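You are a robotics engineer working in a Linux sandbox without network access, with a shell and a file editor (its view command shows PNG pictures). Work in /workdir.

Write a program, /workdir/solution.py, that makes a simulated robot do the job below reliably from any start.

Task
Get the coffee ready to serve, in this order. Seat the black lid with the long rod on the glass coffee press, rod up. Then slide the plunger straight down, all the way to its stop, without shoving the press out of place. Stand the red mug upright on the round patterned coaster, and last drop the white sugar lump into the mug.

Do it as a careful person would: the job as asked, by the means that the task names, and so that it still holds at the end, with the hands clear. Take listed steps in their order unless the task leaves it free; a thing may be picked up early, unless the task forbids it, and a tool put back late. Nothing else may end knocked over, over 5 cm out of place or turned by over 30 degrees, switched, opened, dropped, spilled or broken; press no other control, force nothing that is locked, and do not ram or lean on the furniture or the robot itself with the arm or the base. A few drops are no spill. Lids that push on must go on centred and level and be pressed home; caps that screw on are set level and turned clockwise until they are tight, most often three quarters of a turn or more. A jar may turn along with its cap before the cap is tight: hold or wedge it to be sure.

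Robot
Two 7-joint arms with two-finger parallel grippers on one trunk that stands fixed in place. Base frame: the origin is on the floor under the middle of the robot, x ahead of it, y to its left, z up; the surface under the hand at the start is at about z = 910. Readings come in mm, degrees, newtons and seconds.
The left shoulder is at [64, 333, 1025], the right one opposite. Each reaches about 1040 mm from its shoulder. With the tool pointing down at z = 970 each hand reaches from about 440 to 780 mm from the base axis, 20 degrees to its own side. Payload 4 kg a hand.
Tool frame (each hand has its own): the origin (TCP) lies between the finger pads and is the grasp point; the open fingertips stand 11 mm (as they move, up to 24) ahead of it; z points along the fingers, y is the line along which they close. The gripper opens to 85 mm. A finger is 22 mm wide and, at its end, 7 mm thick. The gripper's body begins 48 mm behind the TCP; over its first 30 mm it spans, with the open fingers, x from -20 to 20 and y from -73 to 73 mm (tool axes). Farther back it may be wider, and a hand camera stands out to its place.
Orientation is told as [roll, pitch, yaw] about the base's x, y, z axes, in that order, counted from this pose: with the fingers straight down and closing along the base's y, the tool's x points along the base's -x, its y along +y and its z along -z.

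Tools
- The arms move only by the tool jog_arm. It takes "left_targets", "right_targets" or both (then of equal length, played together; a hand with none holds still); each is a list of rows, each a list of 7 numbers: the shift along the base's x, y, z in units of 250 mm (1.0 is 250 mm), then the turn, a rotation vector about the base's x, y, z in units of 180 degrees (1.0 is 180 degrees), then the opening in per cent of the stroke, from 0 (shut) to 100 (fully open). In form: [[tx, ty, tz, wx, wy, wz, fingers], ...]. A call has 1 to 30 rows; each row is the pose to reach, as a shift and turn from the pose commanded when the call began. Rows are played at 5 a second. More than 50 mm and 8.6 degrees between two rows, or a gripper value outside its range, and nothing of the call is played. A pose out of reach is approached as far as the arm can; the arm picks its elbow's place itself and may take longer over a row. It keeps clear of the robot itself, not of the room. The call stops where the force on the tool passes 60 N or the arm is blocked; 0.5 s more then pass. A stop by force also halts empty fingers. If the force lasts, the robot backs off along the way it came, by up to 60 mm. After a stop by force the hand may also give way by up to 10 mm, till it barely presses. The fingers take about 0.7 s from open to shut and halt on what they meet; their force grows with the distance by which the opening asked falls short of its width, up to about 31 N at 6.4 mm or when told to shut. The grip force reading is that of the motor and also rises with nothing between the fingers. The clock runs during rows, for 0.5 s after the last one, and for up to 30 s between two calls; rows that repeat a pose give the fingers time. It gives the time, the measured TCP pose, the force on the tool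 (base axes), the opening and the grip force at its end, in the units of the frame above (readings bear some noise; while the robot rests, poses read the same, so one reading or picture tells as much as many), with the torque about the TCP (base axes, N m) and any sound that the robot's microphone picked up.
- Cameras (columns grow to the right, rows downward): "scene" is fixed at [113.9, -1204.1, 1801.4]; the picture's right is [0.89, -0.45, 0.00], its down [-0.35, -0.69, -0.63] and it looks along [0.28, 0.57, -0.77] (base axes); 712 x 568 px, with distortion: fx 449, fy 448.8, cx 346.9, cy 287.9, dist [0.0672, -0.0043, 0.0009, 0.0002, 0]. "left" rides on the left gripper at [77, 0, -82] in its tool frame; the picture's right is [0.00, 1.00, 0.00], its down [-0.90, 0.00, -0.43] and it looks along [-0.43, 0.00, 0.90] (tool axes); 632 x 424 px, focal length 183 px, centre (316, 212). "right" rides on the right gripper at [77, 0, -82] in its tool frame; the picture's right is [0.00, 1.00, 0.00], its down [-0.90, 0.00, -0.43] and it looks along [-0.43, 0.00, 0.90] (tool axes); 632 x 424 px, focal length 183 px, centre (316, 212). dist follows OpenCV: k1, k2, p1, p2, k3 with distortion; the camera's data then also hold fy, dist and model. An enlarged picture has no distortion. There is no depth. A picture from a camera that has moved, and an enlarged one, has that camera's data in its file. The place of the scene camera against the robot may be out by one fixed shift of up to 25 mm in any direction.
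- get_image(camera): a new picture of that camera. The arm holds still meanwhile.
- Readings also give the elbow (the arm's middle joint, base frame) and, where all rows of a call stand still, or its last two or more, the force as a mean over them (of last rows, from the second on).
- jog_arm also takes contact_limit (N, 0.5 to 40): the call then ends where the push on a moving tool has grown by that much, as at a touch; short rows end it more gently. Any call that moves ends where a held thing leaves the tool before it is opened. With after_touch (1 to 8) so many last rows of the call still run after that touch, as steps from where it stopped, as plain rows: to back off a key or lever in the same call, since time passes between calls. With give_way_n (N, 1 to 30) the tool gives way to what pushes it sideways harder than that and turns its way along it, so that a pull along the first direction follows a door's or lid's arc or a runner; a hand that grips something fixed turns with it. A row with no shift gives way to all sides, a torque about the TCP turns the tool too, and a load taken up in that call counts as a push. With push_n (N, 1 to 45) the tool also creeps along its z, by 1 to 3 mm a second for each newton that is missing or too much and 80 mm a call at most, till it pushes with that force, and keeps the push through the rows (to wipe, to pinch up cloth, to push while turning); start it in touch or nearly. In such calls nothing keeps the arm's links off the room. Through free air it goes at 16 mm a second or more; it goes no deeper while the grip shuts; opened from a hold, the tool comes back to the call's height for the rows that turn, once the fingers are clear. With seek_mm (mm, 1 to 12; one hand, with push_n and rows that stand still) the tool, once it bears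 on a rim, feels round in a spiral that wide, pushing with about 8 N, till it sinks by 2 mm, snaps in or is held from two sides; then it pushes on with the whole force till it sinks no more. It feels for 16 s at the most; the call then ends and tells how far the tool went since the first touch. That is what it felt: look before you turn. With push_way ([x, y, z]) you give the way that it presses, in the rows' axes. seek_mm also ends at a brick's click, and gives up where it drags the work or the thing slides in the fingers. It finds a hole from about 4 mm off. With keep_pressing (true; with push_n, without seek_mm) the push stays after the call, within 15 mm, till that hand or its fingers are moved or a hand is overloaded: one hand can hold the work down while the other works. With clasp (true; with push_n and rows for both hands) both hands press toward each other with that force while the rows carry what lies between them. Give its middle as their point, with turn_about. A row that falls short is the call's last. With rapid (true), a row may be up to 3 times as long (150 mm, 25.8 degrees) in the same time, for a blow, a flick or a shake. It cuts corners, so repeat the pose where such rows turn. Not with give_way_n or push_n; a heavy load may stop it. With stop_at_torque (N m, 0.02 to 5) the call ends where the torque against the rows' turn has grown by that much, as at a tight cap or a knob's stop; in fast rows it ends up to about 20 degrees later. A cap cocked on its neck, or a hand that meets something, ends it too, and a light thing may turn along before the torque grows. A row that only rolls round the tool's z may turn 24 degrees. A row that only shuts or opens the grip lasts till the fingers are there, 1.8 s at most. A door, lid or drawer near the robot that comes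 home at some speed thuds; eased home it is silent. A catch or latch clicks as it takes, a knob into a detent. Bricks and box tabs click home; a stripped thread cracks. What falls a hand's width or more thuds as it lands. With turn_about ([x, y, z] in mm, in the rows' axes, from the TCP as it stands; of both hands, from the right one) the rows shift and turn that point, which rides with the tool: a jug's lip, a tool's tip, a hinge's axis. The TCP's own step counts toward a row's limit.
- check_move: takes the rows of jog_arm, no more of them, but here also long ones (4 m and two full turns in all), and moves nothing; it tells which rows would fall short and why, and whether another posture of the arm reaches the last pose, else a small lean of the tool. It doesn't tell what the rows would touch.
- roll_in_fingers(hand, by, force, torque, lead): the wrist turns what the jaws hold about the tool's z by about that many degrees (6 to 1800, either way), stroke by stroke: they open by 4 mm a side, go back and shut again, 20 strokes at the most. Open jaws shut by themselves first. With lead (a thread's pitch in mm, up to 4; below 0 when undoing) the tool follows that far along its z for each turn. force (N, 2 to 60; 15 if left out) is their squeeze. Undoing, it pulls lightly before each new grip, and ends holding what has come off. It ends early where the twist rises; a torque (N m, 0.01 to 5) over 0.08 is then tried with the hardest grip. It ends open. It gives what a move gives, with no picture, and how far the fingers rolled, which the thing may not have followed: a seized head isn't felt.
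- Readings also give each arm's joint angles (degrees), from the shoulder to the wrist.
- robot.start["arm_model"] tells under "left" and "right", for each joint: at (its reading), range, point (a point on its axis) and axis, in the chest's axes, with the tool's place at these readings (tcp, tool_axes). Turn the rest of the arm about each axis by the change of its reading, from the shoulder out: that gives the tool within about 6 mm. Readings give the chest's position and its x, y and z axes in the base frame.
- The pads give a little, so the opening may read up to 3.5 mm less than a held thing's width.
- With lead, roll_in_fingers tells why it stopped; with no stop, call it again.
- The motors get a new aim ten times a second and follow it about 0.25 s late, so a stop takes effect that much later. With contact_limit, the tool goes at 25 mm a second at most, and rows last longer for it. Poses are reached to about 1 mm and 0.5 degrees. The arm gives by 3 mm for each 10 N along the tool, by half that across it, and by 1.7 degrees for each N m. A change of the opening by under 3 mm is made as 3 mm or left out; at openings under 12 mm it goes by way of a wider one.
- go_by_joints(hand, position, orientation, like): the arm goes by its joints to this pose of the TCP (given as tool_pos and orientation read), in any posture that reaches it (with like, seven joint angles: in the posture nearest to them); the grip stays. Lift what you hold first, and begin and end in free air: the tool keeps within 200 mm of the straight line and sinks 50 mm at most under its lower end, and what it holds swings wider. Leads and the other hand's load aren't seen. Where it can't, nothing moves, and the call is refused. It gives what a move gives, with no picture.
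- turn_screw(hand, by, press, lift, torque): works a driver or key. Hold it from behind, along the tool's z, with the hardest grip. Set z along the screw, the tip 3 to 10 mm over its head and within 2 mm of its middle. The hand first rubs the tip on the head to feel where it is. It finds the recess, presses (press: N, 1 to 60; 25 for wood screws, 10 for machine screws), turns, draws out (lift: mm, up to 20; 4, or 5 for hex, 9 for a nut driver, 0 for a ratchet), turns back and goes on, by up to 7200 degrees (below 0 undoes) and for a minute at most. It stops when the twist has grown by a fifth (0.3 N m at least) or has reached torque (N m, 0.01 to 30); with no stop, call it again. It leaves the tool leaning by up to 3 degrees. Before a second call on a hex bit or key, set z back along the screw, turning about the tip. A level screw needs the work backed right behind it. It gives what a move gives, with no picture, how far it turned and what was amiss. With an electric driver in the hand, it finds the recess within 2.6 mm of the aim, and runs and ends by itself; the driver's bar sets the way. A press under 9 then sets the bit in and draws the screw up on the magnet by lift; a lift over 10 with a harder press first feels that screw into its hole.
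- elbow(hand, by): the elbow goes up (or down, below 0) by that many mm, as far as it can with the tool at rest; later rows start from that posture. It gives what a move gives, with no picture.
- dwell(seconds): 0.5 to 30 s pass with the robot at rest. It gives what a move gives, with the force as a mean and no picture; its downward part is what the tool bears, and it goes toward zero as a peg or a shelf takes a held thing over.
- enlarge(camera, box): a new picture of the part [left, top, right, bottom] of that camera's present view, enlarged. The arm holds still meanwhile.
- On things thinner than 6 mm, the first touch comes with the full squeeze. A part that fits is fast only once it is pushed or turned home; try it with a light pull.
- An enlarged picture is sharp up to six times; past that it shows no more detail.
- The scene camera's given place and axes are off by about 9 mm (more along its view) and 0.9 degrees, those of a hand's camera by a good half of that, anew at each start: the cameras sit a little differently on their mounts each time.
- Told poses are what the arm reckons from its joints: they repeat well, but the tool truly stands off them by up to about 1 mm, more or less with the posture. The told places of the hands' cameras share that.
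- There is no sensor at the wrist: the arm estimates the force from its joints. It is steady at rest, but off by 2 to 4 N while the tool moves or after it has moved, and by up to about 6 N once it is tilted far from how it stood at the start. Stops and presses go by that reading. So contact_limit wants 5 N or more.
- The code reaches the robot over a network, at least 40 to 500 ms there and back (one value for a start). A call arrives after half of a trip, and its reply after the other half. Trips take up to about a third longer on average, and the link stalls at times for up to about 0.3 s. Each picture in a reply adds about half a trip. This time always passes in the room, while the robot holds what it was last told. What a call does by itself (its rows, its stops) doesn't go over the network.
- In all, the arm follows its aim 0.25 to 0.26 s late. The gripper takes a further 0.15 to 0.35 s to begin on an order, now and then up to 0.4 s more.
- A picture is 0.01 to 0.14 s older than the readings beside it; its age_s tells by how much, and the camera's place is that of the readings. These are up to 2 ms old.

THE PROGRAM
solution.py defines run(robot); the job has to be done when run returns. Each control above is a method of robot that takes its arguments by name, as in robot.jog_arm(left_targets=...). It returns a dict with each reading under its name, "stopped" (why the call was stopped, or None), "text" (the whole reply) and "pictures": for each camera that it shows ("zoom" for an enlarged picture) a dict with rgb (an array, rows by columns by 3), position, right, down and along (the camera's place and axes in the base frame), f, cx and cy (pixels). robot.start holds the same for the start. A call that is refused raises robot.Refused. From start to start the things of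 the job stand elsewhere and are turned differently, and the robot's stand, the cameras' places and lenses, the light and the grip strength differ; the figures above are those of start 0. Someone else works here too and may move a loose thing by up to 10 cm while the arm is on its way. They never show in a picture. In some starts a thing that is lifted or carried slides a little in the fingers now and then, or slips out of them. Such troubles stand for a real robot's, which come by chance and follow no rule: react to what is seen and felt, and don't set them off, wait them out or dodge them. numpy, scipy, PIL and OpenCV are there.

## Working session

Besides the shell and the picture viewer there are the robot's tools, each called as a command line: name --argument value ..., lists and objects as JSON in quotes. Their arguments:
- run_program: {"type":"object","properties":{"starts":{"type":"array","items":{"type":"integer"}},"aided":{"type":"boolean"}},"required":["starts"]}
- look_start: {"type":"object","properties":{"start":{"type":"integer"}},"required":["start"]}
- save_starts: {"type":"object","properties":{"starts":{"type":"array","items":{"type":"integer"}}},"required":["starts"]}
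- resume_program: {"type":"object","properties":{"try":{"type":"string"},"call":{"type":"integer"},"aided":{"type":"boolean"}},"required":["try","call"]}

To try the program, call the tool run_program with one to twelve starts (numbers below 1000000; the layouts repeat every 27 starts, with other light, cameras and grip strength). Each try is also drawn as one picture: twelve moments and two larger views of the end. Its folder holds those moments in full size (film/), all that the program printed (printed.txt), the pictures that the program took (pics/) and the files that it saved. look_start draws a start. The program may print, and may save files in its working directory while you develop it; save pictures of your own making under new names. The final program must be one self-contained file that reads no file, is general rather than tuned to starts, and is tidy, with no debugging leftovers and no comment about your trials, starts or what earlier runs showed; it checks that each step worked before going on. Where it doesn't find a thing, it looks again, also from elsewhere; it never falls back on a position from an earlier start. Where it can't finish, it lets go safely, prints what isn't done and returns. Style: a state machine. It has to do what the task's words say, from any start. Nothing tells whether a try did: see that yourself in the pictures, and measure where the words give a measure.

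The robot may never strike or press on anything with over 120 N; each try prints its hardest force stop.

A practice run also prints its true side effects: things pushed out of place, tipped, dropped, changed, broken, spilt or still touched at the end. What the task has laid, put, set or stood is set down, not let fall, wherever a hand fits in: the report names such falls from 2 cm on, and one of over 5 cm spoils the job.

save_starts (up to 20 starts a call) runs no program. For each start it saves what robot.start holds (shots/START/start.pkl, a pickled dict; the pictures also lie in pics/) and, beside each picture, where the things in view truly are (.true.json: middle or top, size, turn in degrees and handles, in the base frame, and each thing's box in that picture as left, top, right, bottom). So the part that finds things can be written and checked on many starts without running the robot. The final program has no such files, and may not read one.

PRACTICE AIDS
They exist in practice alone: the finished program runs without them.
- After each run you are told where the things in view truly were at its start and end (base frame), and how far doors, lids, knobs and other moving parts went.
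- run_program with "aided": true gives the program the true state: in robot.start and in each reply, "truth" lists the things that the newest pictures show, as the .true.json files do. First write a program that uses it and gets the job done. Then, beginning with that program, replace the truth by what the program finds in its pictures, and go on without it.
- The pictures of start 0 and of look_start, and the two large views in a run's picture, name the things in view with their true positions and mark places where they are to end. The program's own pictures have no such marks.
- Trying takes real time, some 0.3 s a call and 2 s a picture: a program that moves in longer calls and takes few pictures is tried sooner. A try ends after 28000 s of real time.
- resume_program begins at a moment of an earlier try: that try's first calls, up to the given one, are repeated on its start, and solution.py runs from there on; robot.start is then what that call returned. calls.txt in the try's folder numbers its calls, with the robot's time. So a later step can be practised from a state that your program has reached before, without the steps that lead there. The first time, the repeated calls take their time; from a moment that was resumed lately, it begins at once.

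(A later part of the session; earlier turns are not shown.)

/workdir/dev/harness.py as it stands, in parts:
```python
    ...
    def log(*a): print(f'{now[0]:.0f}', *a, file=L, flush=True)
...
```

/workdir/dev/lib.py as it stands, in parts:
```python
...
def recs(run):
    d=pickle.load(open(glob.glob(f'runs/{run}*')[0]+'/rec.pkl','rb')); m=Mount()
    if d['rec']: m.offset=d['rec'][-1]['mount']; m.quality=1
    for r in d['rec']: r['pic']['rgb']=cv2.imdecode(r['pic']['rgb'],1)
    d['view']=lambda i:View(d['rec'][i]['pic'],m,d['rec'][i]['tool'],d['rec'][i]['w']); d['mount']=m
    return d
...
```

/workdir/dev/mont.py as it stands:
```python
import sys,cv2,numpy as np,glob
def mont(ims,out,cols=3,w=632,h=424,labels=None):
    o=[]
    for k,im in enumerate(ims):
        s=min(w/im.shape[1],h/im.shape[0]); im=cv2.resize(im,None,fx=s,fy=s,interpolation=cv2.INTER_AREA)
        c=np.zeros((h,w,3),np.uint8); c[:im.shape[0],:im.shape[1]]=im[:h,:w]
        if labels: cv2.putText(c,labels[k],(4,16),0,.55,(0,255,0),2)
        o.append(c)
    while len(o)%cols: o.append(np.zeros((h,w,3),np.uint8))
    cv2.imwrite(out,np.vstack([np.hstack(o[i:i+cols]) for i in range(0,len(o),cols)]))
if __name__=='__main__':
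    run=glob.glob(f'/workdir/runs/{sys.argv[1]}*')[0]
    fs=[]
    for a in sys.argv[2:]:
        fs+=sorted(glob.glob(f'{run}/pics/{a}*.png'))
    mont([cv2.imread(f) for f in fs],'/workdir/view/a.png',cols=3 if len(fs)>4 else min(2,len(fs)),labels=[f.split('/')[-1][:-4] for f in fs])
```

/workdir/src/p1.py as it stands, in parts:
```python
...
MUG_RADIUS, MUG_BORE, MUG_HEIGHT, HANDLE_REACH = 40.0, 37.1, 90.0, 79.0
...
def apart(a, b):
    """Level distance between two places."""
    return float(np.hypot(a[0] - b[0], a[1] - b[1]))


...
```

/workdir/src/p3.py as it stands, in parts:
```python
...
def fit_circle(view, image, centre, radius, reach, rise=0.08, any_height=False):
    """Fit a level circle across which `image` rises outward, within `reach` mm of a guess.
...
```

run_program --starts '[0,2,3,4,5,6]' --aided true

```text
start 0: the program ran to its end; ended at 301 s after 183 calls; force stops 0; side effects: none; picture: runs/018_start0/film.png
truly, at the start (base frame, mm): cafetiere lid middle [360.0, -643.0, 930.0], turned -15.0 degrees; cafetiere middle [527.0, -271.0, 992.0], turned 60.0 degrees; cafetiere plunger middle [360.0, -643.0, 1002.0], slid to 0.5 (shut 0.0, open 130.0); mug middle [466.0, -874.0, 955.0], turned 55.0 degrees; coaster middle [325.0, -995.0, 913.0], turned -62.0 degrees; sugar lump middle [306.0, -744.0, 916.0], turned 172.0 degrees; pepper mill head middle [638.0, -242.0, 1144.0], turned to 0.0 degrees (shut 0.0, open 360.0); spice jar middle [600.0, -193.0, 952.0], turned -90.0 degrees; pepper mill middle [638.0, -242.0, 1012.0], turned -90.0 degrees; radio volume knob middle [736.0, -201.0, 1206.0], turned to 0.0 degrees (shut 0.0, open 140.0); radio tuning knob middle [736.0, -263.0, 1206.0], turned to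 0.0 degrees (shut 0.0, open 180.0); vinegar bottle middle [600.0, -502.0, 1042.0], turned -90.0 degrees; oil bottle middle [600.0, -427.0, 1005.0], turned -90.0 degrees
truly, at the end (base frame, mm): cafetiere lid middle [516.0, -292.0, 1083.0], turned 56.0 degrees; cafetiere middle [527.0, -271.0, 992.0], turned 60.0 degrees; cafetiere plunger middle [516.0, -292.0, 1026.0], slid to 130.0 (shut 0.0, open 130.0); mug middle [333.0, -980.0, 961.0], turned 66.0 degrees; coaster middle [325.0, -995.0, 913.0], turned -62.0 degrees; sugar lump middle [331.0, -1007.0, 930.0], turned -115.0 degrees; pan drawer middle [494.0, -712.0, 777.0], slid to 0.0 (shut 0.0, open 400.0); cooking spoon middle [676.0, -767.0, 1053.0], turned 92.0 degrees; utensil crock middle [700.0, -792.0, 995.0], turned -90.0 degrees
truly, parts that move: cafetiere plunger slides from 0 (shut) to 130 (open) mm: 0.5 at the start, 0.4 to 130 on the way, 130 at the end; pepper mill head turns from 0 (shut) to 360 (open) degrees: 0 at the start, 0 to 0 on the way, 0 at the end; radio volume knob turns from 0 (shut) to 140 (open) degrees: 0 at the start, 0 to 0 on the way, 0 at the end; radio tuning knob turns from 0 (shut) to 180 (open) degrees: 0 at the start, 0 to 0 on the way, 0 at the end; pan drawer slides from 0 (shut) to 400 (open) mm: 0 at the start, 0 to 0 on the way, 0 at the end; narrow drawer slides from 0 (shut) to 400 (open) mm: 0 at the start, 0 to 0 on the way, 0 at the end; baking drawer slides from 0 (shut) to 400 (open) mm: 0 at the start, 0 to 0 on the way, 0 at the end
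Could not pick up the sugar: the fingers shut to 0 mm, not on the sugar
The coffee is ready.

start 2: the program ran to its end; ended at 305 s after 161 calls; force stops 0; side effects: none; picture: runs/018_start2/film.png
truly, at the start (base frame, mm): cafetiere lid middle [373.0, -305.0, 930.0], turned 170.0 degrees; cafetiere middle [527.0, -271.0, 992.0], turned 60.0 degrees; cafetiere plunger middle [373.0, -305.0, 1002.0], slid to 0.5 (shut 0.0, open 130.0); mug middle [558.0, -694.0, 955.0], turned 168.0 degrees; coaster middle [519.0, -911.0, 913.0], turned 59.0 degrees; sugar lump middle [404.0, -719.0, 916.0], turned 62.0 degrees; pepper mill head middle [638.0, -242.0, 1144.0], turned to 0.0 degrees (shut 0.0, open 360.0); radio volume knob middle [736.0, -201.0, 1206.0], turned to 0.0 degrees (shut 0.0, open 140.0); spice jar middle [600.0, -193.0, 952.0], turned -90.0 degrees; vinegar bottle middle [600.0, -502.0, 1042.0], turned -90.0 degrees; pepper mill middle [638.0, -242.0, 1012.0], turned -90.0 degrees; oil bottle middle [600.0, -427.0, 1005.0], turned -90.0 degrees; radio tuning knob middle [736.0, -263.0, 1206.0], turned to 0.0 degrees (shut 0.0, open 180.0); radio middle [780.0, -232.0, 1235.0], turned -90.0 degrees; spice jar middle [630.0, -362.0, 975.0], turned -90.0 degrees; recipe tin lid middle [785.0, -257.0, 1098.0], turned -90.0 degrees
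truly, at the end (base frame, mm): cafetiere lid middle [514.0, -292.0, 1083.0], turned -170.0 degrees; cafetiere middle [527.0, -271.0, 992.0], turned 60.0 degrees; cafetiere plunger middle [514.0, -292.0, 1026.0], slid to 130.0 (shut 0.0, open 130.0); mug middle [508.0, -908.0, 961.0], turned 154.0 degrees; coaster middle [519.0, -911.0, 913.0], turned 59.0 degrees; sugar lump middle [539.0, -932.0, 928.0], turned -3.0 degrees; cooking spoon middle [676.0, -767.0, 1053.0], turned 92.0 degrees; utensil crock middle [700.0, -792.0, 995.0], turned -90.0 degrees; cooking spoon middle [701.0, -764.0, 1049.0], turned 87.0 degrees; cooking spoon middle [715.0, -819.0, 1051.0], turned -90.0 degrees; vinegar bottle middle [600.0, -502.0, 1042.0], turned -90.0 degrees; oil bottle middle [600.0, -427.0, 1005.0], turned -90.0 degrees; sauce bottle middle [700.0, -487.0, 1020.0], turned -90.0 degrees; ale flagon middle [778.0, -569.0, 1049.0], turned -102.0 degrees
truly, parts that move: cafetiere plunger slides from 0 (shut) to 130 (open) mm: 0.5 at the start, 0.4 to 130 on the way, 130 at the end; pepper mill head turns from 0 (shut) to 360 (open) degrees: 0 at the start, 0 to 0 on the way, 0 at the end; radio volume knob turns from 0 (shut) to 140 (open) degrees: 0 at the start, 0 to 0 on the way, 0 at the end; radio tuning knob turns from 0 (shut) to 180 (open) degrees: 0 at the start, 0 to 0 on the way, 0 at the end; pan drawer slides from 0 (shut) to 400 (open) mm: 0 at the start, 0 to 0 on the way, 0 at the end
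The coffee is ready.

start 3: the program ran to its end; ended at 260 s after 151 calls; force stops 0; side effects: none; picture: runs/018_start3/film.png
truly, at the start (base frame, mm): cafetiere lid middle [617.0, 368.0, 930.0], turned 168.0 degrees; cafetiere middle [371.0, 477.0, 992.0], turned 150.0 degrees; cafetiere plunger middle [617.0, 368.0, 1002.0], slid to 0.5 (shut 0.0, open 130.0); mug middle [763.0, 273.0, 955.0], turned -94.0 degrees; coaster middle [957.0, 343.0, 913.0], turned 130.0 degrees; sugar lump middle [685.0, 451.0, 916.0], turned 179.0 degrees; pepper mill head middle [342.0, 588.0, 1144.0], turned to 0.0 degrees (shut 0.0, open 360.0); pepper mill middle [342.0, 588.0, 1012.0], turned 0.0 degrees; radio tuning knob middle [363.0, 686.0, 1206.0], turned to 0.0 degrees (shut 0.0, open 180.0); radio volume knob middle [301.0, 686.0, 1206.0], turned to 0.0 degrees (shut 0.0, open 140.0); spice jar middle [293.0, 550.0, 952.0], turned 0.0 degrees; spice jar middle [462.0, 580.0, 975.0], turned 0.0 degrees; oil bottle middle [527.0, 550.0, 1005.0], turned 0.0 degrees; radio middle [332.0, 730.0, 1235.0], turned 0.0 degrees; vinegar bottle middle [602.0, 550.0, 1042.0], turned 0.0 degrees; recipe tin lid middle [357.0, 735.0, 1098.0], turned 0.0 degrees
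truly, at the end (base frame, mm): cafetiere lid middle [393.0, 465.0, 1083.0], turned -100.0 degrees; cafetiere middle [371.0, 477.0, 992.0], turned 150.0 degrees; cafetiere plunger middle [393.0, 465.0, 1153.0], slid to 2.4 (shut 0.0, open 130.0); mug middle [763.0, 273.0, 955.0], turned -94.0 degrees; coaster middle [957.0, 343.0, 913.0], turned 130.0 degrees; sugar lump middle [685.0, 451.0, 916.0], turned 179.0 degrees; pepper mill head middle [342.0, 588.0, 1144.0], turned to 0.0 degrees (shut 0.0, open 360.0); radio tuning knob middle [363.0, 686.0, 1206.0], turned to 0.0 degrees (shut 0.0, open 180.0); radio volume knob middle [301.0, 686.0, 1206.0], turned to 0.0 degrees (shut 0.0, open 140.0); radio middle [332.0, 730.0, 1235.0], turned 0.0 degrees; pepper mill middle [342.0, 588.0, 1012.0], turned 0.0 degrees; recipe tin lid middle [357.0, 735.0, 1098.0], turned 0.0 degrees; spice jar middle [462.0, 580.0, 975.0], turned 0.0 degrees; oil bottle middle [527.0, 550.0, 1005.0], turned 0.0 degrees; vinegar bottle middle [602.0, 550.0, 1042.0], turned 0.0 degrees; spice jar middle [293.0, 550.0, 952.0], turned 0.0 degrees
truly, parts that move: cafetiere plunger slides from 0 (shut) to 130 (open) mm: 0.5 at the start, 0.3 to 2.4 on the way, 2.4 at the end; pepper mill head turns from 0 (shut) to 360 (open) degrees: 0 at the start, 0 to 0 on the way, 0 at the end; radio tuning knob turns from 0 (shut) to 180 (open) degrees: 0 at the start, 0 to 0 on the way, 0 at the end; radio volume knob turns from 0 (shut) to 140 (open) degrees: 0 at the start, 0 to 0 on the way, 0 at the end; pan drawer slides from 0 (shut) to 400 (open) mm: 0 at the start, 0 to 0 on the way, 0 at the end; narrow drawer slides from 0 (shut) to 400 (open) mm: 0 at the start, 0 to 0 on the way,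 0 at the end
Could not seat the lid on the press: the lid has shifted in the fingers
Could not slide the plunger down: there is no clear way for the arm
Could not slide the plunger down: there is no clear way for the arm
Could not slide the plunger down: there is no clear way for the arm
Could not slide the plunger down: there is no clear way for the arm
Could not slide the plunger down: there is no clear way for the arm
Could not slide the plunger down: there is no clear way for the arm
Could not slide the plunger down: there is no clear way for the arm
Not done: slide the plunger down; pick up the mug; stand the mug on the coaster; pick up the sugar; drop the sugar into the mug; see the sugar in the mug on the coaster

start 4: the program ran to its end; ended at 154 s after 90 calls; force stops 0; side effects: none; picture: runs/018_start4/film.png
truly, at the start (base frame, mm): cafetiere lid middle [478.0, 376.0, 930.0], turned 90.0 degrees; cafetiere middle [321.0, 477.0, 992.0], turned 150.0 degrees; cafetiere plunger middle [478.0, 376.0, 1002.0], slid to 0.5 (shut 0.0, open 130.0); mug middle [730.0, 408.0, 955.0], turned 65.0 degrees; coaster middle [1014.0, 434.0, 913.0], turned 60.0 degrees; sugar lump middle [554.0, 484.0, 916.0], turned 147.0 degrees; pepper mill head middle [292.0, 588.0, 1144.0], turned to 0.0 degrees (shut 0.0, open 360.0); radio tuning knob middle [313.0, 686.0, 1206.0], turned to 0.0 degrees (shut 0.0, open 180.0); pepper mill middle [292.0, 588.0, 1012.0], turned 0.0 degrees; radio volume knob middle [251.0, 686.0, 1206.0], turned to 0.0 degrees (shut 0.0, open 140.0); spice jar middle [412.0, 580.0, 975.0], turned 0.0 degrees; spice jar middle [243.0, 550.0, 952.0], turned 0.0 degrees; radio middle [282.0, 730.0, 1235.0],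 turned 0.0 degrees; oil bottle middle [477.0, 550.0, 1005.0], turned 0.0 degrees; recipe tin lid middle [307.0, 735.0, 1098.0], turned 0.0 degrees; vinegar bottle middle [552.0, 550.0, 1042.0], turned 0.0 degrees
truly, at the end (base frame, mm): cafetiere lid middle [342.0, 466.0, 1083.0], turned -175.0 degrees; cafetiere middle [321.0, 477.0, 992.0], turned 150.0 degrees; cafetiere plunger middle [342.0, 466.0, 1155.0], slid to 1.1 (shut 0.0, open 130.0); mug middle [730.0, 408.0, 955.0], turned 65.0 degrees; coaster middle [1014.0, 434.0, 913.0], turned 60.0 degrees; sugar lump middle [554.0, 484.0, 916.0], turned 147.0 degrees; pepper mill head middle [292.0, 588.0, 1144.0], turned to 0.0 degrees (shut 0.0, open 360.0); radio tuning knob middle [313.0, 686.0, 1206.0], turned to 0.0 degrees (shut 0.0, open 180.0); radio volume knob middle [251.0, 686.0, 1206.0], turned to 0.0 degrees (shut 0.0, open 140.0); radio middle [282.0, 730.0, 1235.0], turned 0.0 degrees; pepper mill middle [292.0, 588.0, 1012.0], turned 0.0 degrees; recipe tin lid middle [307.0, 735.0, 1098.0], turned 0.0 degrees; spice jar middle [412.0, 580.0, 975.0], turned 0.0 degrees; oil bottle middle [477.0, 550.0, 1005.0], turned 0.0 degrees; vinegar bottle middle [552.0, 550.0, 1042.0], turned 0.0 degrees; spice jar middle [243.0, 550.0, 952.0], turned 0.0 degrees
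truly, parts that move: cafetiere plunger slides from 0 (shut) to 130 (open) mm: 0.5 at the start, 0.3 to 1.1 on the way, 1.1 at the end; pepper mill head turns from 0 (shut) to 360 (open) degrees: 0 at the start, 0 to 0 on the way, 0 at the end; radio tuning knob turns from 0 (shut) to 180 (open) degrees: 0 at the start, 0 to 0 on the way, 0 at the end; radio volume knob turns from 0 (shut) to 140 (open) degrees: 0 at the start, 0 to 0 on the way, 0 at the end; pan drawer slides from 0 (shut) to 400 (open) mm: 0 at the start, 0 to 0 on the way, 0 at the end; narrow drawer slides from 0 (shut) to 400 (open) mm: 0 at the start, 0 to 0 on the way, 0 at the end
Could not slide the plunger down: there is no clear way for the arm
Could not slide the plunger down: there is no clear way for the arm
Could not slide the plunger down: there is no clear way for the arm
Could not slide the plunger down: there is no clear way for the arm
Could not slide the plunger down: there is no clear way for the arm
Could not slide the plunger down: there is no clear way for the arm
Could not slide the plunger down: there is no clear way for the arm
Not done: slide the plunger down; pick up the mug; stand the mug on the coaster; pick up the sugar; drop the sugar into the mug; see the sugar in the mug on the coaster

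start 5: the program ran to its end; ended at 249 s after 156 calls; force stops 0; side effects: none; picture: runs/018_start5/film.png
truly, at the start (base frame, mm): cafetiere lid middle [486.0, -498.0, 930.0], turned 13.0 degrees; cafetiere middle [527.0, -271.0, 992.0], turned 60.0 degrees; cafetiere plunger middle [486.0, -498.0, 1002.0], slid to 0.5 (shut 0.0, open 130.0); mug middle [469.0, -793.0, 955.0], turned -20.0 degrees; coaster middle [494.0, -950.0, 913.0], turned 96.0 degrees; sugar lump middle [314.0, -706.0, 916.0], turned -61.0 degrees; pepper mill head middle [638.0, -242.0, 1144.0], turned to 0.0 degrees (shut 0.0, open 360.0); oil bottle middle [600.0, -427.0, 1005.0], turned -90.0 degrees; vinegar bottle middle [600.0, -502.0, 1042.0], turned -90.0 degrees; spice jar middle [600.0, -193.0, 952.0], turned -90.0 degrees; pepper mill middle [638.0, -242.0, 1012.0], turned -90.0 degrees; spice jar middle [630.0, -362.0, 975.0], turned -90.0 degrees; radio volume knob middle [736.0, -201.0, 1206.0], turned to 0.0 degrees (shut 0.0, open 140.0); radio tuning knob middle [736.0, -263.0, 1206.0], turned to 0.0 degrees (shut 0.0, open 180.0)
truly, at the end (base frame, mm): cafetiere lid middle [514.0, -291.0, 1083.0], turned 49.0 degrees; cafetiere middle [527.0, -271.0, 992.0], turned 60.0 degrees; cafetiere plunger middle [514.0, -291.0, 1026.0], slid to 130.0 (shut 0.0, open 130.0); mug middle [511.0, -959.0, 961.0], turned -26.0 degrees; coaster middle [494.0, -950.0, 913.0], turned 96.0 degrees; sugar lump middle [504.0, -973.0, 930.0], turned 29.0 degrees; pan drawer middle [494.0, -712.0, 777.0], slid to 0.0 (shut 0.0, open 400.0); cooking spoon middle [676.0, -767.0, 1053.0], turned 92.0 degrees; utensil crock middle [700.0, -792.0, 995.0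], turned -90.0 degrees; cooking spoon middle [701.0, -764.0, 1049.0], turned 87.0 degrees; cooking spoon middle [715.0, -819.0, 1051.0], turned -90.0 degrees; vinegar bottle middle [600.0, -502.0, 1042.0], turned -90.0 degrees; oil bottle middle [600.0, -427.0, 1005.0], turned -90.0 degrees; sauce bottle middle [700.0, -487.0, 1020.0], turned -90.0 degrees
truly, parts that move: cafetiere plunger slides from 0 (shut) to 130 (open) mm: 0.5 at the start, 0.5 to 130 on the way, 130 at the end; pepper mill head turns from 0 (shut) to 360 (open) degrees: 0 at the start, 0 to 0 on the way, 0 at the end; radio volume knob turns from 0 (shut) to 140 (open) degrees: 0 at the start, 0 to 0 on the way, 0 at the end; radio tuning knob turns from 0 (shut) to 180 (open) degrees: 0 at the start, 0 to 0 on the way, 0 at the end; pan drawer slides from 0 (shut) to 400 (open) mm: 0 at the start, 0 to 0 on the way, 0 at the end; narrow drawer slides from 0 (shut) to 400 (open) mm: 0 at the start, 0 to 0 on the way, 0 at the end; sugar drawer slides from 0 (shut) to 98 (open) mm: 0 at the start, 0 to 0 on the way, 0 at the end
The coffee is ready.

start 6: the program ran to its end; ended at 322 s after 165 calls; force stops 0; side effects: none; picture: runs/018_start6/film.png
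truly, at the start (base frame, mm): cafetiere lid middle [471.0, 367.0, 930.0], turned 57.0 degrees; cafetiere middle [321.0, 527.0, 992.0], turned 150.0 degrees; cafetiere plunger middle [471.0, 367.0, 1002.0], slid to 0.5 (shut 0.0, open 130.0); mug middle [689.0, 383.0, 955.0], turned 145.0 degrees; coaster middle [885.0, 464.0, 913.0], turned 101.0 degrees; sugar lump middle [651.0, 526.0, 916.0], turned -132.0 degrees; pepper mill head middle [292.0, 638.0, 1144.0], turned to 0.0 degrees (shut 0.0, open 360.0); pepper mill middle [292.0, 638.0, 1012.0], turned 0.0 degrees; oil bottle middle [477.0, 600.0, 1005.0], turned 0.0 degrees; spice jar middle [412.0, 630.0, 975.0], turned 0.0 degrees; radio tuning knob middle [313.0, 736.0, 1206.0], turned to 0.0 degrees (shut 0.0, open 180.0); vinegar bottle middle [552.0, 600.0, 1042.0], turned 0.0 degrees; spice jar middle [243.0, 600.0, 952.0], turned 0.0 degrees; radio volume knob middle [251.0, 736.0, 1206.0], turned to 0.0 degrees (shut 0.0, open 140.0); radio middle [282.0, 780.0, 1235.0], turned 0.0 degrees; recipe tin lid middle [307.0, 785.0, 1098.0], turned 0.0 degrees
truly, at the end (base frame, mm): cafetiere lid middle [354.0, 520.0, 1083.0], turned 161.0 degrees; cafetiere middle [335.0, 535.0, 992.0], turned 142.0 degrees; cafetiere plunger middle [354.0, 520.0, 1026.0], slid to 130.0 (shut 0.0, open 130.0); mug middle [689.0, 383.0, 955.0], turned 145.0 degrees; coaster middle [885.0, 464.0, 913.0], turned 101.0 degrees; sugar lump middle [651.0, 526.0, 916.0], turned -132.0 degrees; pepper mill head middle [292.0, 638.0, 1144.0], turned to 0.0 degrees (shut 0.0, open 360.0); radio tuning knob middle [313.0, 736.0, 1206.0], turned to 0.0 degrees (shut 0.0, open 180.0); radio volume knob middle [251.0,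 736.0, 1206.0], turned to 0.0 degrees (shut 0.0, open 140.0); pepper mill middle [292.0, 638.0, 1012.0], turned 0.0 degrees; radio middle [282.0, 780.0, 1235.0], turned 0.0 degrees; spice jar middle [412.0, 630.0, 975.0], turned 0.0 degrees; oil bottle middle [477.0, 600.0, 1005.0], turned 0.0 degrees; recipe tin lid middle [307.0, 785.0, 1098.0], turned 0.0 degrees; vinegar bottle middle [552.0, 600.0, 1042.0], turned 0.0 degrees; spice jar middle [243.0, 600.0, 952.0], turned 0.0 degrees
truly, parts that move: cafetiere plunger slides from 0 (shut) to 130 (open) mm: 0.5 at the start, 0.4 to 130 on the way, 130 at the end; pepper mill head turns from 0 (shut) to 360 (open) degrees: 0 at the start, 0 to 0 on the way, 0 at the end; radio tuning knob turns from 0 (shut) to 180 (open) degrees: 0 at the start, 0 to 0 on the way, 0 at the end; radio volume knob turns from 0 (shut) to 140 (open) degrees: 0 at the start, 0 to 0 on the way, 0 at the end; pan drawer slides from 0 (shut) to 400 (open) mm: 0 at the start, 0 to 0 on the way, 0 at the end; narrow drawer slides from 0 (shut) to 400 (open) mm: 0 at the start, 0 to 0 on the way, 0 at the end
Could not slide the plunger down: the plunger's stop was not felt where it should be
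Could not slide the plunger down: the plunger's stop was not felt where it should be
Could not slide the plunger down: the plunger's stop was not felt where it should be
Could not slide the plunger down: the plunger's stop was not felt where it should be
Could not slide the plunger down: the plunger's stop was not felt where it should be
Could not slide the plunger down: the plunger's stop was not felt where it should be
Could not slide the plunger down: the plunger's stop was not felt where it should be
Not done: slide the plunger down; pick up the mug; stand the mug on the coaster; pick up the sugar; drop the sugar into the mug; see the sugar in the mug on the coaster
```

```bash
cd /workdir && cat > dev/sl.sh <<'E'
#!/bin/bash
# slice of a log: run_start from-regex to-regex [max lines]
sed -n "/$2/,/$3/p" /workdir/runs/$1/log.txt | grep -v -E "^[0-9]+ pic " | sed -E 's/ +/ /g; s/stopped in row [0-9]+ \([a-z]+ hand\)://' | cut -c1-${5:-130} | head -${4:-60}
E
chmod +x dev/sl.sh; grep -h -E "TRUTH moved (lid|press|mug|coaster|sugar)|unmoved|under|SETBACK" runs/018_start{0,2,3,5}/log.txt | cut -c1-110 | uniq -f1; echo; dev/sl.sh 018_start6 "== seat_lid" "== recover" 70; dev/sl.sh 018_start4 "== plunge" "== recover" 4
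```

```text
112 unmoved 23 2337 2310
211 under 0.89 1.8
223 TRUTH moved sugar [ 306. -744.  916.] -> [ 367. -723.  916.]
232 SETBACK the fingers shut to 0 mm, not on the sugar
300 under 0.9 2.0
116 unmoved 45 2012 1646
233 under 0.68 7.0
304 under 0.67 6.8
116 SETBACK the lid has shifted in the fingers
223 unmoved 75 3307 3311
239 SETBACK there is no clear way for the arm
98 unmoved 13 2432 2241
131 TRUTH moved lid [ 516. -292. 1083.] -> [ 514. -291. 1083.]
192 under 1.0 0.4
248 under 1.0 0.3

97 == seat_lid
97 route [ 470.7 368.2 1054.9 4.8 35.1] [ 458.7 385.9 1055.2 27.2 35.1] [ 442.6 409.5 1055.2 57. 35. ] [ 430.6 427.2 1055.2 79.4 3
99 jog [ 459.1 385.8 1054.8] F [-1. -2. -0.] w 4.8 q [-13 -6 -17 121 27 37 -49] 
101 go_ [ 459. 385.6 1054.9] F [-1. -1. -0.] w 4.8 q [ 6 -6 0 121 30 38 -53] 
103 jog [ 442.4 409.6 1055.5] F [-1. -1. -1.] w 4.8 q [ 7 2 -7 114 40 59 -90] 
105 jog [ 430.9 426.9 1054.9] F [-0. 0. -1.] w 4.8 q [ 8 9 -6 106 38 71 -107] 
107 jog [ 430.5 427.4 1055. ] F [-0. 0. -1.] w 4.8 q [ 8 8 -6 106 38 71 -107] 
107 route [ 430.5 427.4 1055. 79.3 34.9] [ 430.5 427.3 1221.2 79.4 35. ] [ 430.6 427.3 1221.2 79.4 35. ] [ 430.6 427.2 1221.2 79.4
110 jog [ 430.4 427.3 1221.3] F [-0. 0. -2.] w 4.8 q [ 8 5 -5 80 36 96 -89] 
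111 jog [ 430.5 427.5 1222. ] F [-0. -0. -2.] w 4.8 q [ 8 5 -5 80 36 96 -89] 
112 jog [ 430.4 427.5 1222. ] F [-0. -0. -2.] w 4.8 q [ 8 5 -5 80 36 96 -89] 
114 jog [ 430.5 427.4 1220.9] F [-0. -0. -1.] w 4.8 q [ 8 5 -5 80 36 96 -89] 
114 route [ 430.5 427.4 1220.9 79.3 34.9] [ 404. 453.9 1221.2 85. 34.9] [ 368.7 489.2 1221.2 92.6 35. ] [ 342.2 515.6 1221.2 98.3 
115 jog [ 404. 453.8 1221. ] F [ 1. -0. -0.] w 4.8 q [ 6 3 -3 82 35 97 -90] 
117 jog [ 368.6 489.2 1220.6] F [-1. 0. -1.] w 4.8 q [ 3 1 0 84 35 98 -92] 
118 jog [ 342.2 515.8 1221.6] F [ 0. -1. -1.] w 4.8 q [ 0 -1 3 85 35 98 -92] 
120 jog [ 342.5 515.7 1221.4] F [ 0. -0. -1.] w 4.8 q [ 0 -1 3 85 35 98 -92] 
120 brim [ 342.3 514.7 1116.5] err [0.3 0.7 1.5] lid-press [ -0.2 -0.8 126. ]
120 unmoved 25 3000 2847
123 jog [ 341.7 516.9 1208.9] F [-1. 0. -0.] w 4.8 q [ 0 -1 3 88 35 96 -93] 
125 jog [ 342.4 517.2 1202. ] F [-1. -0. 0.] w 4.8 q [ 0 -1 3 89 35 95 -94] 
126 jog [ 342.2 517.3 1193.8] F [-1. -0. -0.] w 4.8 q [ 0 -1 3 90 35 94 -94] 12 
126 brim [ 342.1 516.3 1088.9] err [0.1 0.3 1.9] lid-press [-0.2 1.2 98. ]
129 jog [ 341.7 517.1 1186.2] F [-2. -1. 3.] w 4.8 q [ 0 -1 2 92 35 93 -96] 10 
132 jog [ 341.9 517.1 1184.5] F [-2. 0. -1.] w 85.2 q [ 0 -1 2 92 35 93 -96] 
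135 jog [ 341.9 516.8 1282.9] F [-1. 0. -2.] w 85.2 q [ 0 1 3 72 37 107 -85] 
135 == plunge
135 route [ 341.9 516.8 1282.9 98.4 35. ] [ 342.3 511.4 1290. 98.3 35. ]
136 jog [ 342.2 511.3 1290. ] F [-1. 0. -1.] w 85.2 q [ 1 1 2 70 37 109 -85] 
137 jog [ 342.2 511.4 1289.9] F [-2. 0. -1.] w 85.2 q [ 1 1 2 70 37 109 -85] 
137 brim [ 341.6 517.4 1080.8] err [-0.4 0.4 0.8] lid-press [-0.2 2.2 91. ]
140 jog [ 342.7 513. 1289.9] F [-2. 0. -1.] w 85.2 q [ 1 1 2 70 37 109 -84] 
142 jog [ 342.7 513. 1289.8] F [-2. 0. -1.] w 0.0 q [ 1 1 2 70 37 109 -84] 
142 TRUTH moved rod [ 342. 517. 1155.] -> [ 342. 517. 1043.]
150 jog [ 342.5 512.5 1163.5] F [-1. 1. 4.] w 0.0 q [ 0 -1 2 96 35 90 -99] 35 
150 TRUTH moved rod [ 342. 517. 1043.] -> [ 342. 517. 1026.]
152 jog [ 342.1 512.3 1146.6] F [-0. 1. 4.] w 0.0 q [ 0 0 2 99 35 87 -100] 15  the force on the tool changed by as much as was ask
153 jog [ 342.4 511.8 1146.3] F [-0. 0. 3.] w 0.0 q [ 0 0 2 99 35 87 -100] 15  the force on the tool changed by as much as was ask
155 jog [ 342.3 511.6 1146.3] F [0. 0. 2.] w 0.0 q [ 0 -1 2 99 35 87 -101] 15  the force on the tool changed by as much as was ask
155 SETBACK the plunger's stop was not felt where it should be
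155 == recover
134 == plunge
134 SETBACK there is no clear way for the arm
134 == recover
137 == plunge
```

```bash
cd /workdir && grep -B6 -A3 "TRUTH moved press" runs/018_start6/log.txt | cut -c1-130 | head -30; echo; dev/sl.sh 018_start2 "== pick_mug" "== pick_sugar" 200 | tail -42; echo; dev/sl.sh 018_start3 "== pick_lid" "== recover" 200 | tail -24
```

```text
180     jog [ 342.   512.1 1146.4] F [-1.  0.  1.] w 0.0 q [   0   -1    2   99   35   87 -101] 15 stopped in row 6 (left hand): t
182     jog [ 341.8  511.8 1146.4] F [-1.  0.  1.] w 0.0 q [   0   -1    1   99   35   87 -101] 15 stopped in row 3 (left hand): t
183     jog [ 342.5  512.1 1146.3] F [-1.  1.  2.] w 0.0 q [   0   -1    1   99   35   87 -102] 15 stopped in row 4 (left hand): t
183 SETBACK the plunger's stop was not felt where it should be
183 == recover
183 TRUTH moved lid [ 342.  516. 1083.] -> [ 345.  515. 1083.]
183 TRUTH moved press [342.2 514.8 992. ] -> [344.8 516.6 992. ]
183 TRUTH moved rod [ 342.  516. 1026.] -> [ 345.  515. 1026.]
186     jog [ 341.6  511.9 1145.6] F [-0.  1. -1.] w 85.2 q [   0   -1    1  100   35   87 -102]  
189     jog [ 341.8  511.8 1244.6] F [-2. -1. -1.] w 85.2 q [  0   0   2  81  36 102 -91]  
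--
232     jog [ 347.6  511.2 1146.4] F [-1. -1.  2.] w 0.0 q [   0    0    1   98   35   87 -101] 15 stopped in row 6 (left hand): t
234     jog [ 347.3  511.2 1146.4] F [-2. -1.  2.] w 0.0 q [   0    0    1   98   35   87 -101] 15 stopped in row 4 (left hand): t
235     jog [ 347.8  511.3 1146.4] F [-2. -0.  1.] w 0.0 q [   0    0    1   98   35   87 -101] 15 stopped in row 3 (left hand): t
235 SETBACK the plunger's stop was not felt where it should be
235 == recover
235 TRUTH moved lid [ 346.  517. 1083.] -> [ 350.  517. 1083.]
235 TRUTH moved press [345.8 516.6 992. ] -> [349.  516.6 992. ]
235 TRUTH moved rod [ 346.  517. 1026.] -> [ 350.  517. 1026.]
238     jog [ 347.8  512.2 1146. ] F [-2.  0. -0.] w 85.2 q [   0    0    1   98   35   87 -100]  
241     jog [ 347.8  512.5 1244.9] F [-1.  0. -0.] w 85.2 q [  0   0   2  80  35 102 -90]  
--
287     jog [ 349.9  512.9 1146.4] F [-2.  0.  2.] w 0.0 q [   0    1    1   98   35   87 -101] 15 stopped in row 6 (left hand): t
288     jog [ 350.1  512.2 1146.5] F [-2. -0.  1.] w 0.0 q [   0    0    1   98   36   87 -102] 15 stopped in row 4 (left hand): t
290     jog [ 350.2  512.1 1146.5] F [-2. -0.  2.] w 0.0 q [   0    0    1   99   36   87 -103] 15 stopped in row 4 (left hand): t
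290 SETBACK the plunger's stop was not felt where it should be
290 == recover
290 TRUTH moved lid [ 349.  517. 1083.] -> [ 351.  518. 1083.]
290 TRUTH moved press [350.  517.6 992. ] -> [352.  518.6 992. ]
290 TRUTH moved rod [ 349.  517. 1026.] -> [ 351.  518. 1026.]

169 go_ [ 508.2 -442. 1174.7] F [ 1. -0. -1.] w 85.2 q [-12 0 13 91 -17 62 34] 
171 jog [ 503.6 -590.6 1133.9] F [-0. -0. 0.] w 85.2 q [-20 8 20 89 -18 58 33] 
174 go_ [ 503.8 -590.2 1134.2] F [-0. 0. -1.] w 85.2 q [-33 8 5 89 -15 57 30] 
176 jog [ 499.7 -737.9 1093.9] F [0. 1. 0.] w 85.2 q [-41 21 8 78 -12 55 19] 
178 jog [ 495.4 -885.6 1052.8] F [-1. -0. -2.] w 85.2 q [-45 39 15 56 -12 62 7] 
180 go_ [ 495.3 -885.3 1053.7] F [-2. -0. -1.] w 85.2 q [-51 38 2 55 -2 62 1] 
182 jog [ 495.4 -885.3 1053.6] F [-2. -0. -1.] w 85.2 q [-51 38 2 55 -2 62 1] 
182 measure coaster True [ 519.2 -911.6 910. ] err [ 0.2 -0.6]
182 route [ 495.4 -885.3 1053.6 -52. 24.9] [ 527.2 -760.8 1093.6 -42.1 25. ] [ 532.5 -740. 1093.6 -40.4 25. ] [ 548.3 -677.8 1093.
185 jog [ 527.3 -761. 1094. ] F [ 0. 0. -1.] w 85.2 q [-43 27 -1 68 0 60 1] 
187 jog [ 532.8 -740.1 1093.2] F [-1. -0. -1.] w 85.2 q [-42 26 -1 70 0 60 1] 
188 jog [ 548.5 -677.6 1094.2] F [ 1. -1. -1.] w 85.2 q [-37 22 -2 76 2 57 -1] 
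190 jog [ 548.3 -678. 1093.8] F [ 1. -1. -1.] w 85.2 q [-37 22 -2 76 2 57 -1] 
190 measure mug True [ 576.3 -698.5 910. ] err [-0.8 -0.4]
190 route [ 548.3 -678. 1093.8 -35.4 25.2] [ 576.3 -698.5 1056.2 -35.5 36. ]
193 jog [ 576.5 -698.6 1055.4] F [-0. 0. -0.] w 85.2 q [-38 22 -4 88 3 34 -2] 
194 jog [ 576.5 -698.4 1055.8] F [-1. 0. -0.] w 85.2 q [-38 22 -4 88 3 34 -2] 
194 measure mug True [ 576.4 -698.4 910. ] err [-0.7 -0.3]
197 jog [ 576.6 -698.4 1031.8] F [-0. -0. -1.] w 85.2 q [-38 24 -4 91 3 30 -2] 
201 jog [ 576.1 -698.3 986.2] F [-0. 1. -1.] w 85.2 q [-38 26 -3 95 4 23 -3] 8 
203 jog [ 576.2 -698.3 986.6] F [-1. 1. -0.] w 80.1 q [-38 26 -3 95 4 23 -3] 
205 jog [ 575.8 -698.2 1007.9] F [-1. 2. -4.] w 80.1 q [-38 25 -3 93 3 26 -2] 
205 == place_mug
205 route [ 575.8 -698.2 1007.9 -35.5 35.8] [ 440.1 -811.1 1008. -51.8 35.7]
209 jog [ 440.3 -811.4 1007.6] F [-0. -0. -4.] w 80.1 q [-52 22 0 98 -1 24 1] 
211 jog [ 440.4 -811.3 1007.7] F [-1. -0. -4.] w 80.1 q [-52 22 0 98 -1 24 1] 
211 measure coaster True [ 519.4 -911.7 910. ] err [ 0.4 -0.7]
211 route [ 440.4 -811.3 1007.7 -51.6 35.8] [ 519.4 -911.7 1008. -51.8 35.7]
215 jog [ 519.1 -911.7 1008.2] F [ 0. 0. -4.] w 79.6 q [-51 38 1 70 -1 36 1] 
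216 jog [ 519. -911.6 1007.9] F [ 0. 0. -4.] w 79.6 q [-51 38 1 70 -1 36 1] 
218 jog [ 519.1 -911.3 1006.7] F [-0. 2. -3.] w 79.6 q [-51 38 1 70 -1 36 1] 
221 jog [ 519.9 -911.3 996.1] F [-0. -1. -1.] w 79.6 q [-51 39 1 71 -1 34 1] 7  the force on the tool changed by as much as was as
223 jog [ 519.9 -911.4 996.2] F [0. 1. 1.] w 85.2 q [-51 39 1 71 -1 34 1] 
225 jog [ 519.6 -911.6 1051.2] F [ 0. -1. 0.] w 85.2 q [-51 36 2 65 -1 42 1] 
225 measure mug True [ 525.2 -917. 910. ] err [-0.3 -0.5]
225 route [ 519.6 -911.6 1051.2 -51.7 36.2] [ 490.4 -874.1 1051.2 -51.7 35.8] [ 451.4 -824. 1051.2 -51.7 35.4] [ 422.1 -786.5 1029
228 jog [ 490.1 -873.9 1051.6] F [-1. 0. 0.] w 85.2 q [-51 30 2 77 -1 37 1] 
230 jog [ 451.2 -824. 1051.4] F [ 2. 0. -0.] w 85.2 q [-51 22 1 89 -2 34 1] 
232 jog [ 422.5 -786.7 1028.9] F [ 0. -1. -2.] w 85.2 q [-51 17 1 100 -1 27 1] 
233 jog [ 422.6 -786.9 1028.7] F [ 0. -1. -2.] w 85.2 q [-51 17 1 100 -1 27 1] 
233 under 0.68 7.0
233 == pick_sugar

208 jog [ 501.1 403.8 1054.7] F [ 1. -1. -2.] w 4.8 q [ 21 20 10 91 32 76 -106] 
209 jog [ 500.1 402.4 1054.6] F [ 2. -1. -2.] w 4.8 q [ 21 20 10 92 32 76 -106] 
209 route [ 500.1 402.4 1054.6 84.4 34.9] [ 500.4 402.9 1221.2 84.2 35. ] [ 500.6 403.2 1221.2 84.2 35. ] [ 500.6 403.2 1221.2 84.
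213 jog [ 499.9 402.8 1221.3] F [ 2. 2. -2.] w 4.8 q [ 21 17 11 64 32 100 -89] 
214 jog [ 501. 402.8 1220.9] F [ 1. 1. -2.] w 4.8 q [ 21 17 11 64 32 100 -89] 
215 jog [ 501. 402.8 1220.9] F [ 1. 1. -2.] w 4.8 q [ 21 17 11 64 32 100 -89] 
215 route [ 501. 402.8 1220.9 84.4 34.9] [ 468.4 421.7 1221.2 88.2 34.9] [ 425. 446.8 1221.2 93.2 35. ] [ 392.4 465.7 1221.2 97. 3
217 jog [ 468.2 421.8 1221.5] F [ 2. -1. -2.] w 4.8 q [ 21 14 12 69 32 100 -91] 
219 jog [ 424.9 447. 1221.4] F [ 2. -1. -2.] w 4.8 q [ 20 9 14 75 33 101 -94] 
220 go_ [ 425.2 446.7 1221.3] F [ 2. -1. -2.] w 4.8 q [ 12 9 4 74 34 102 -96] 
222 jog [ 392.2 466.2 1221.2] F [ 1. -1. -2.] w 4.8 q [ 11 6 5 78 35 102 -97] 
223 jog [ 392.3 465.9 1221.3] F [ 1. -1. -2.] w 4.8 q [ 11 6 5 78 35 102 -97] 
223 brim [ 391.6 465.9 1116.8] err [0.6 0.9 0.8] lid-press [ -1.2 0.2 127. ]
223 unmoved 75 3307 3311
226 jog [ 392.9 466.3 1208.4] F [ 1. 0. -3.] w 4.8 q [ 11 6 5 81 34 100 -98] 
228 jog [ 392.8 466. 1201.7] F [ 0. -0. -3.] w 4.8 q [ 11 6 5 82 34 99 -99] 
230 jog [ 393.1 465.2 1193.4] F [ 1. 0. -3.] w 4.8 q [ 11 6 5 84 34 98 -100] 12 
230 brim [ 392.4 465.2 1088.9] err [0.4 0.2 0.9] lid-press [-0.2 0.2 99. ]
232 jog [ 393. 466.3 1185.9] F [1. 0. 3.] w 4.8 q [ 11 6 5 85 34 97 -100] 10 
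235 jog [ 393.1 466.5 1185.8] F [ 2. 0. -0.] w 85.2 q [ 11 6 5 85 34 97 -100] 
239 jog [ 393. 465.4 1283.6] F [ 1. -0. -1.] w 85.2 q [ 11 8 6 65 37 112 -90] 
239 == plunge
239 SETBACK there is no clear way for the arm
239 == recover
```

```bash
cd /workdir && grep -E "brim|SETB| pic " runs/018_start3/log.txt | sed -n '12,24p' | cut -c1-130; cat > /tmp/a.py <<'E'
exec(open('dev/lib.py').read())
for run in ('018_start0','018_start2','018_start5','015_start3','015_start1'):
    d=recs(run)
    for i,r in enumerate(d['rec']):
        T=r['T']
        if r['pic']['f']>200 or apart(r['tool'][0],T['mug'])>30 or r['load']=='sugar': continue
        v=d['view'](i); top=T['mug']+[0,0,45]
        rim=fit_circle(v,v.red,top,MUG_BORE,8,0.08,True)
        o=[]
        for R in (33,34,35):
            f=fit_circle(v,np.log(v.light+.05),rim.centre-[0,0,83],R,10,0.08); o.append(f'{(f.centre-rim.centre)[:2].round(1)} {f.support:.2f}')
        f=fit_circle(v,np.log(v.light+.05),rim.centre-[0,0,83],34,10,0.08,True)
        print(run,i,r['load'],(rim.centre-top).round(1),round(rim.support,2),*o,(f.centre-rim.centre).round(1),round(f.support,2),sep=' | ')
E
python3 /tmp/a.py
```

```text
65 pic 10 [ 391.9  465.5 1186.3   96.8   35.2] f183 q0.96
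65 pic 11 [ 391.9  465.5 1186.3   96.8   35.2] f815 q0.96
75 pic 12 [ 617.6  368.6 1133.3    3.9   35.3] f183 q0.96
75 pic 13 [ 617.6  368.6 1133.3    3.9   35.3] f842 q0.96
75 brim [617.8 368.2 927.5] err [0.8 0.2 0.5] lid-press [224.8 -96.8 -62. ]
84 pic 14 [ 618.   367.8 1033.3    3.9   35.3] f183 q0.96
84 pic 15 [ 618.   367.8 1033.3    3.9   35.3] f577 q0.96
84 brim [617.4 368.2 927.9] err [0.4 0.2 0.9] lid-press [224.8 -96.8 -62. ]
116 pic 16 [ 392.1  465.6 1221.4   97.    35. ] f183 q0.96
116 pic 17 [ 392.1  465.6 1221.4   97.    35. ] f595 q0.96
116 brim [ 393.7  452.3 1112.6] err [-0.3  0.3 -0.4] lid-press [  1.8 -12.8 124. ]
116 SETBACK the lid has shifted in the fingers
159 pic 18 [ 564.7  364.8 1121.4    3.8   14.9] f183 q0.96
018_start0 | 26 | None | [ 0.2  0.9 -0.2] | 0.94 | [-1.2  1.6] 0.37 | [-0.8  0.4] 0.55 | [-0.  -0.1] 1.00 | [  0.1  -0.7 -76.7] | 1.0
018_start0 | 27 | mug | [ 0.3  0.9 -0.3] | 1.0 | [1.6 0.5] 0.38 | [ 0.8 -0.3] 0.53 | [ 0.2 -1.1] 0.97 | [  0.6  -1.7 -78.4] | 0.96
018_start0 | 28 | mug | [0.8 1.2 0.3] | 1.0 | [ 0.2 -0.1] 0.38 | [ 1.  -1.3] 0.54 | [ 0.6 -2.3] 0.98 | [  1.   -2.8 -78.3] | 0.98
018_start0 | 29 | None | [ 0.2  0.3 -0.2] | 0.97 | [-2.   0.8] 0.38 | [-0.7  0.6] 0.54 | [-0.  -0.1] 1.00 | [  0.3  -0.7 -77.1] | 1.0
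018_start2 | 26 | None | [-0.7 -0.3  0.4] | 0.97 | [-1.6 -0.1] 0.42 | [-0.5 -0.2] 0.82 | [ 0.3 -0.5] 0.98 | [  0.3  -0.3 -78.9] | 1.0
018_start2 | 27 | mug | [-0.7 -0.   0.3] | 0.98 | [-1.2  1.2] 0.40 | [-0.3  0.3] 0.71 | [ 0.1 -0.4] 1.00 | [  0.3  -0.5 -79.5] | 1.0
018_start2 | 28 | mug | [-2.2  1.6  0.3] | 1.01 | [ 2.8 -1.9] 0.40 | [ 2.8 -3.1] 0.62 | [ 2.9 -3.9] 1.00 | [  3.   -3.9 -79.2] | 1.0
018_start2 | 29 | None | [-0.3 -0.5  0.2] | 0.99 | [-1.2  1.2] 0.40 | [-0.3  0.4] 0.81 | [ 0.2 -0.2] 0.99 | [  0.   -0.1 -79. ] | 1.0
018_start5 | 26 | None | [-0.1 -1.7  0.9] | 0.98 | [-0.7  1.1] 0.37 | [-0.1  0. ] 0.81 | [ 0.5 -0.6] 0.97 | [  0.3  -0.6 -78.5] | 1.0
018_start5 | 27 | mug | [ 0.1 -0.4  0.5] | 1.03 | [-0.9  1.4] 0.40 | [-0.3  0.3] 0.66 | [ 0.  -0.4] 1.00 | [  0.2  -0.6 -79. ] | 1.0
018_start5 | 28 | mug | [ 0.5 -0.4  0.4] | 1.03 | [-1.   0.7] 0.40 | [-0.3 -0.2] 0.68 | [ 0.1 -0.9] 1.00 | [  0.3  -1.  -79.3] | 1.0
018_start5 | 29 | None | [ 0.6 -1.6  0.8] | 0.98 | [0.6 1.4] 0.41 | [0.2 0.3] 0.78 | [ 0.6 -0.3] 0.97 | [  0.3  -0.5 -78.9] | 1.0
015_start3 | 21 | None | [ 0.1 -0.   0. ] | 0.98 | [-1.3  0.2] 0.42 | [0.1 0.2] 0.96 | [0.8 0.3] 0.74 | [  0.2   0.1 -79.8] | 1.0
015_start3 | 22 | None | [-0.2 -0.5  0.8] | 0.98 | [-0.2 -1. ] 0.45 | [-0.   0.3] 0.86 | [0.8 0.7] 0.65 | [ -0.    0.4 -80.5] | 0.93
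015_start3 | 23 | None | [-0.3 -0.2  1. ] | 1.0 | [ 0.  -0.9] 0.47 | [0.1 0.4] 0.91 | [-0.3  1.2] 0.67 | [  0.1   0.4 -80.7] | 0.97
015_start3 | 24 | mug | [-0.9  0.1 -0.5] | 1.02 | [-0.6 -1.7] 0.46 | [-0.4 -0.4] 0.75 | [0.5 0.3] 0.84 | [ -0.2  -0.1 -80.2] | 0.85
015_start3 | 25 | mug | [-2.2 -0.5  1.9] | 1.01 | [ 2.9 -0.5] 0.43 | [3.7 0.4] 0.76 | [4.4 1.2] 0.79 | [  3.9   0.6 -80.3] | 0.92
015_start3 | 26 | None | [-0.1 -0.4  0.8] | 0.98 | [-0.8 -0.8] 0.46 | [0. 0.] 0.81 | [1.  0.3] 0.71 | [  0.1   0.3 -79.8] | 0.88
015_start1 | 21 | None | [-1.   0.5 -0.6] | 0.98 | [-1.4 -1. ] 0.38 | [-0.4 -0.3] 0.67 | [ 0.2 -0. ] 1.00 | [  0.2   0.  -77.4] | 1.0
015_start1 | 22 | None | [-1.1  0.1 -0.1] | 0.98 | [-1.1 -1.5] 0.40 | [-0.6 -0.4] 0.65 | [0.2 0.1] 1.00 | [  0.2   0.1 -77.9] | 1.0
015_start1 | 23 | mug | [-0.1  0.7 -0.4] | 1.03 | [-1.2 -2.5] 0.40 | [-0.8 -1.3] 0.61 | [-0.3 -0.5] 0.98 | [ -0.3  -0.5 -79.1] | 0.99
015_start1 | 24 | mug | [-0.5  0.7  0.2] | 1.01 | [-1.6 -1.6] 0.41 | [-0.8 -0.6] 0.60 | [-0. -0.] 0.98 | [ -0.1  -0.  -79.2] | 0.99
015_start1 | 25 | None | [-0.7  0.2  0. ] | 1.0 | [-1.7  0.8] 0.40 | [-0.6 -0.3] 0.66 | [0.2 0.1] 1.00 | [  0.1   0.1 -78.3] | 1.0
015_start1 | 33 | None | [-0.2 -0.  -0.3] | 0.98 | [-1.1 -1.3] 0.40 | [-0.5 -0.3] 0.64 | [ 0.4 -0.1] 0.99 | [  0.3   0.1 -77.4] | 1.0
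```

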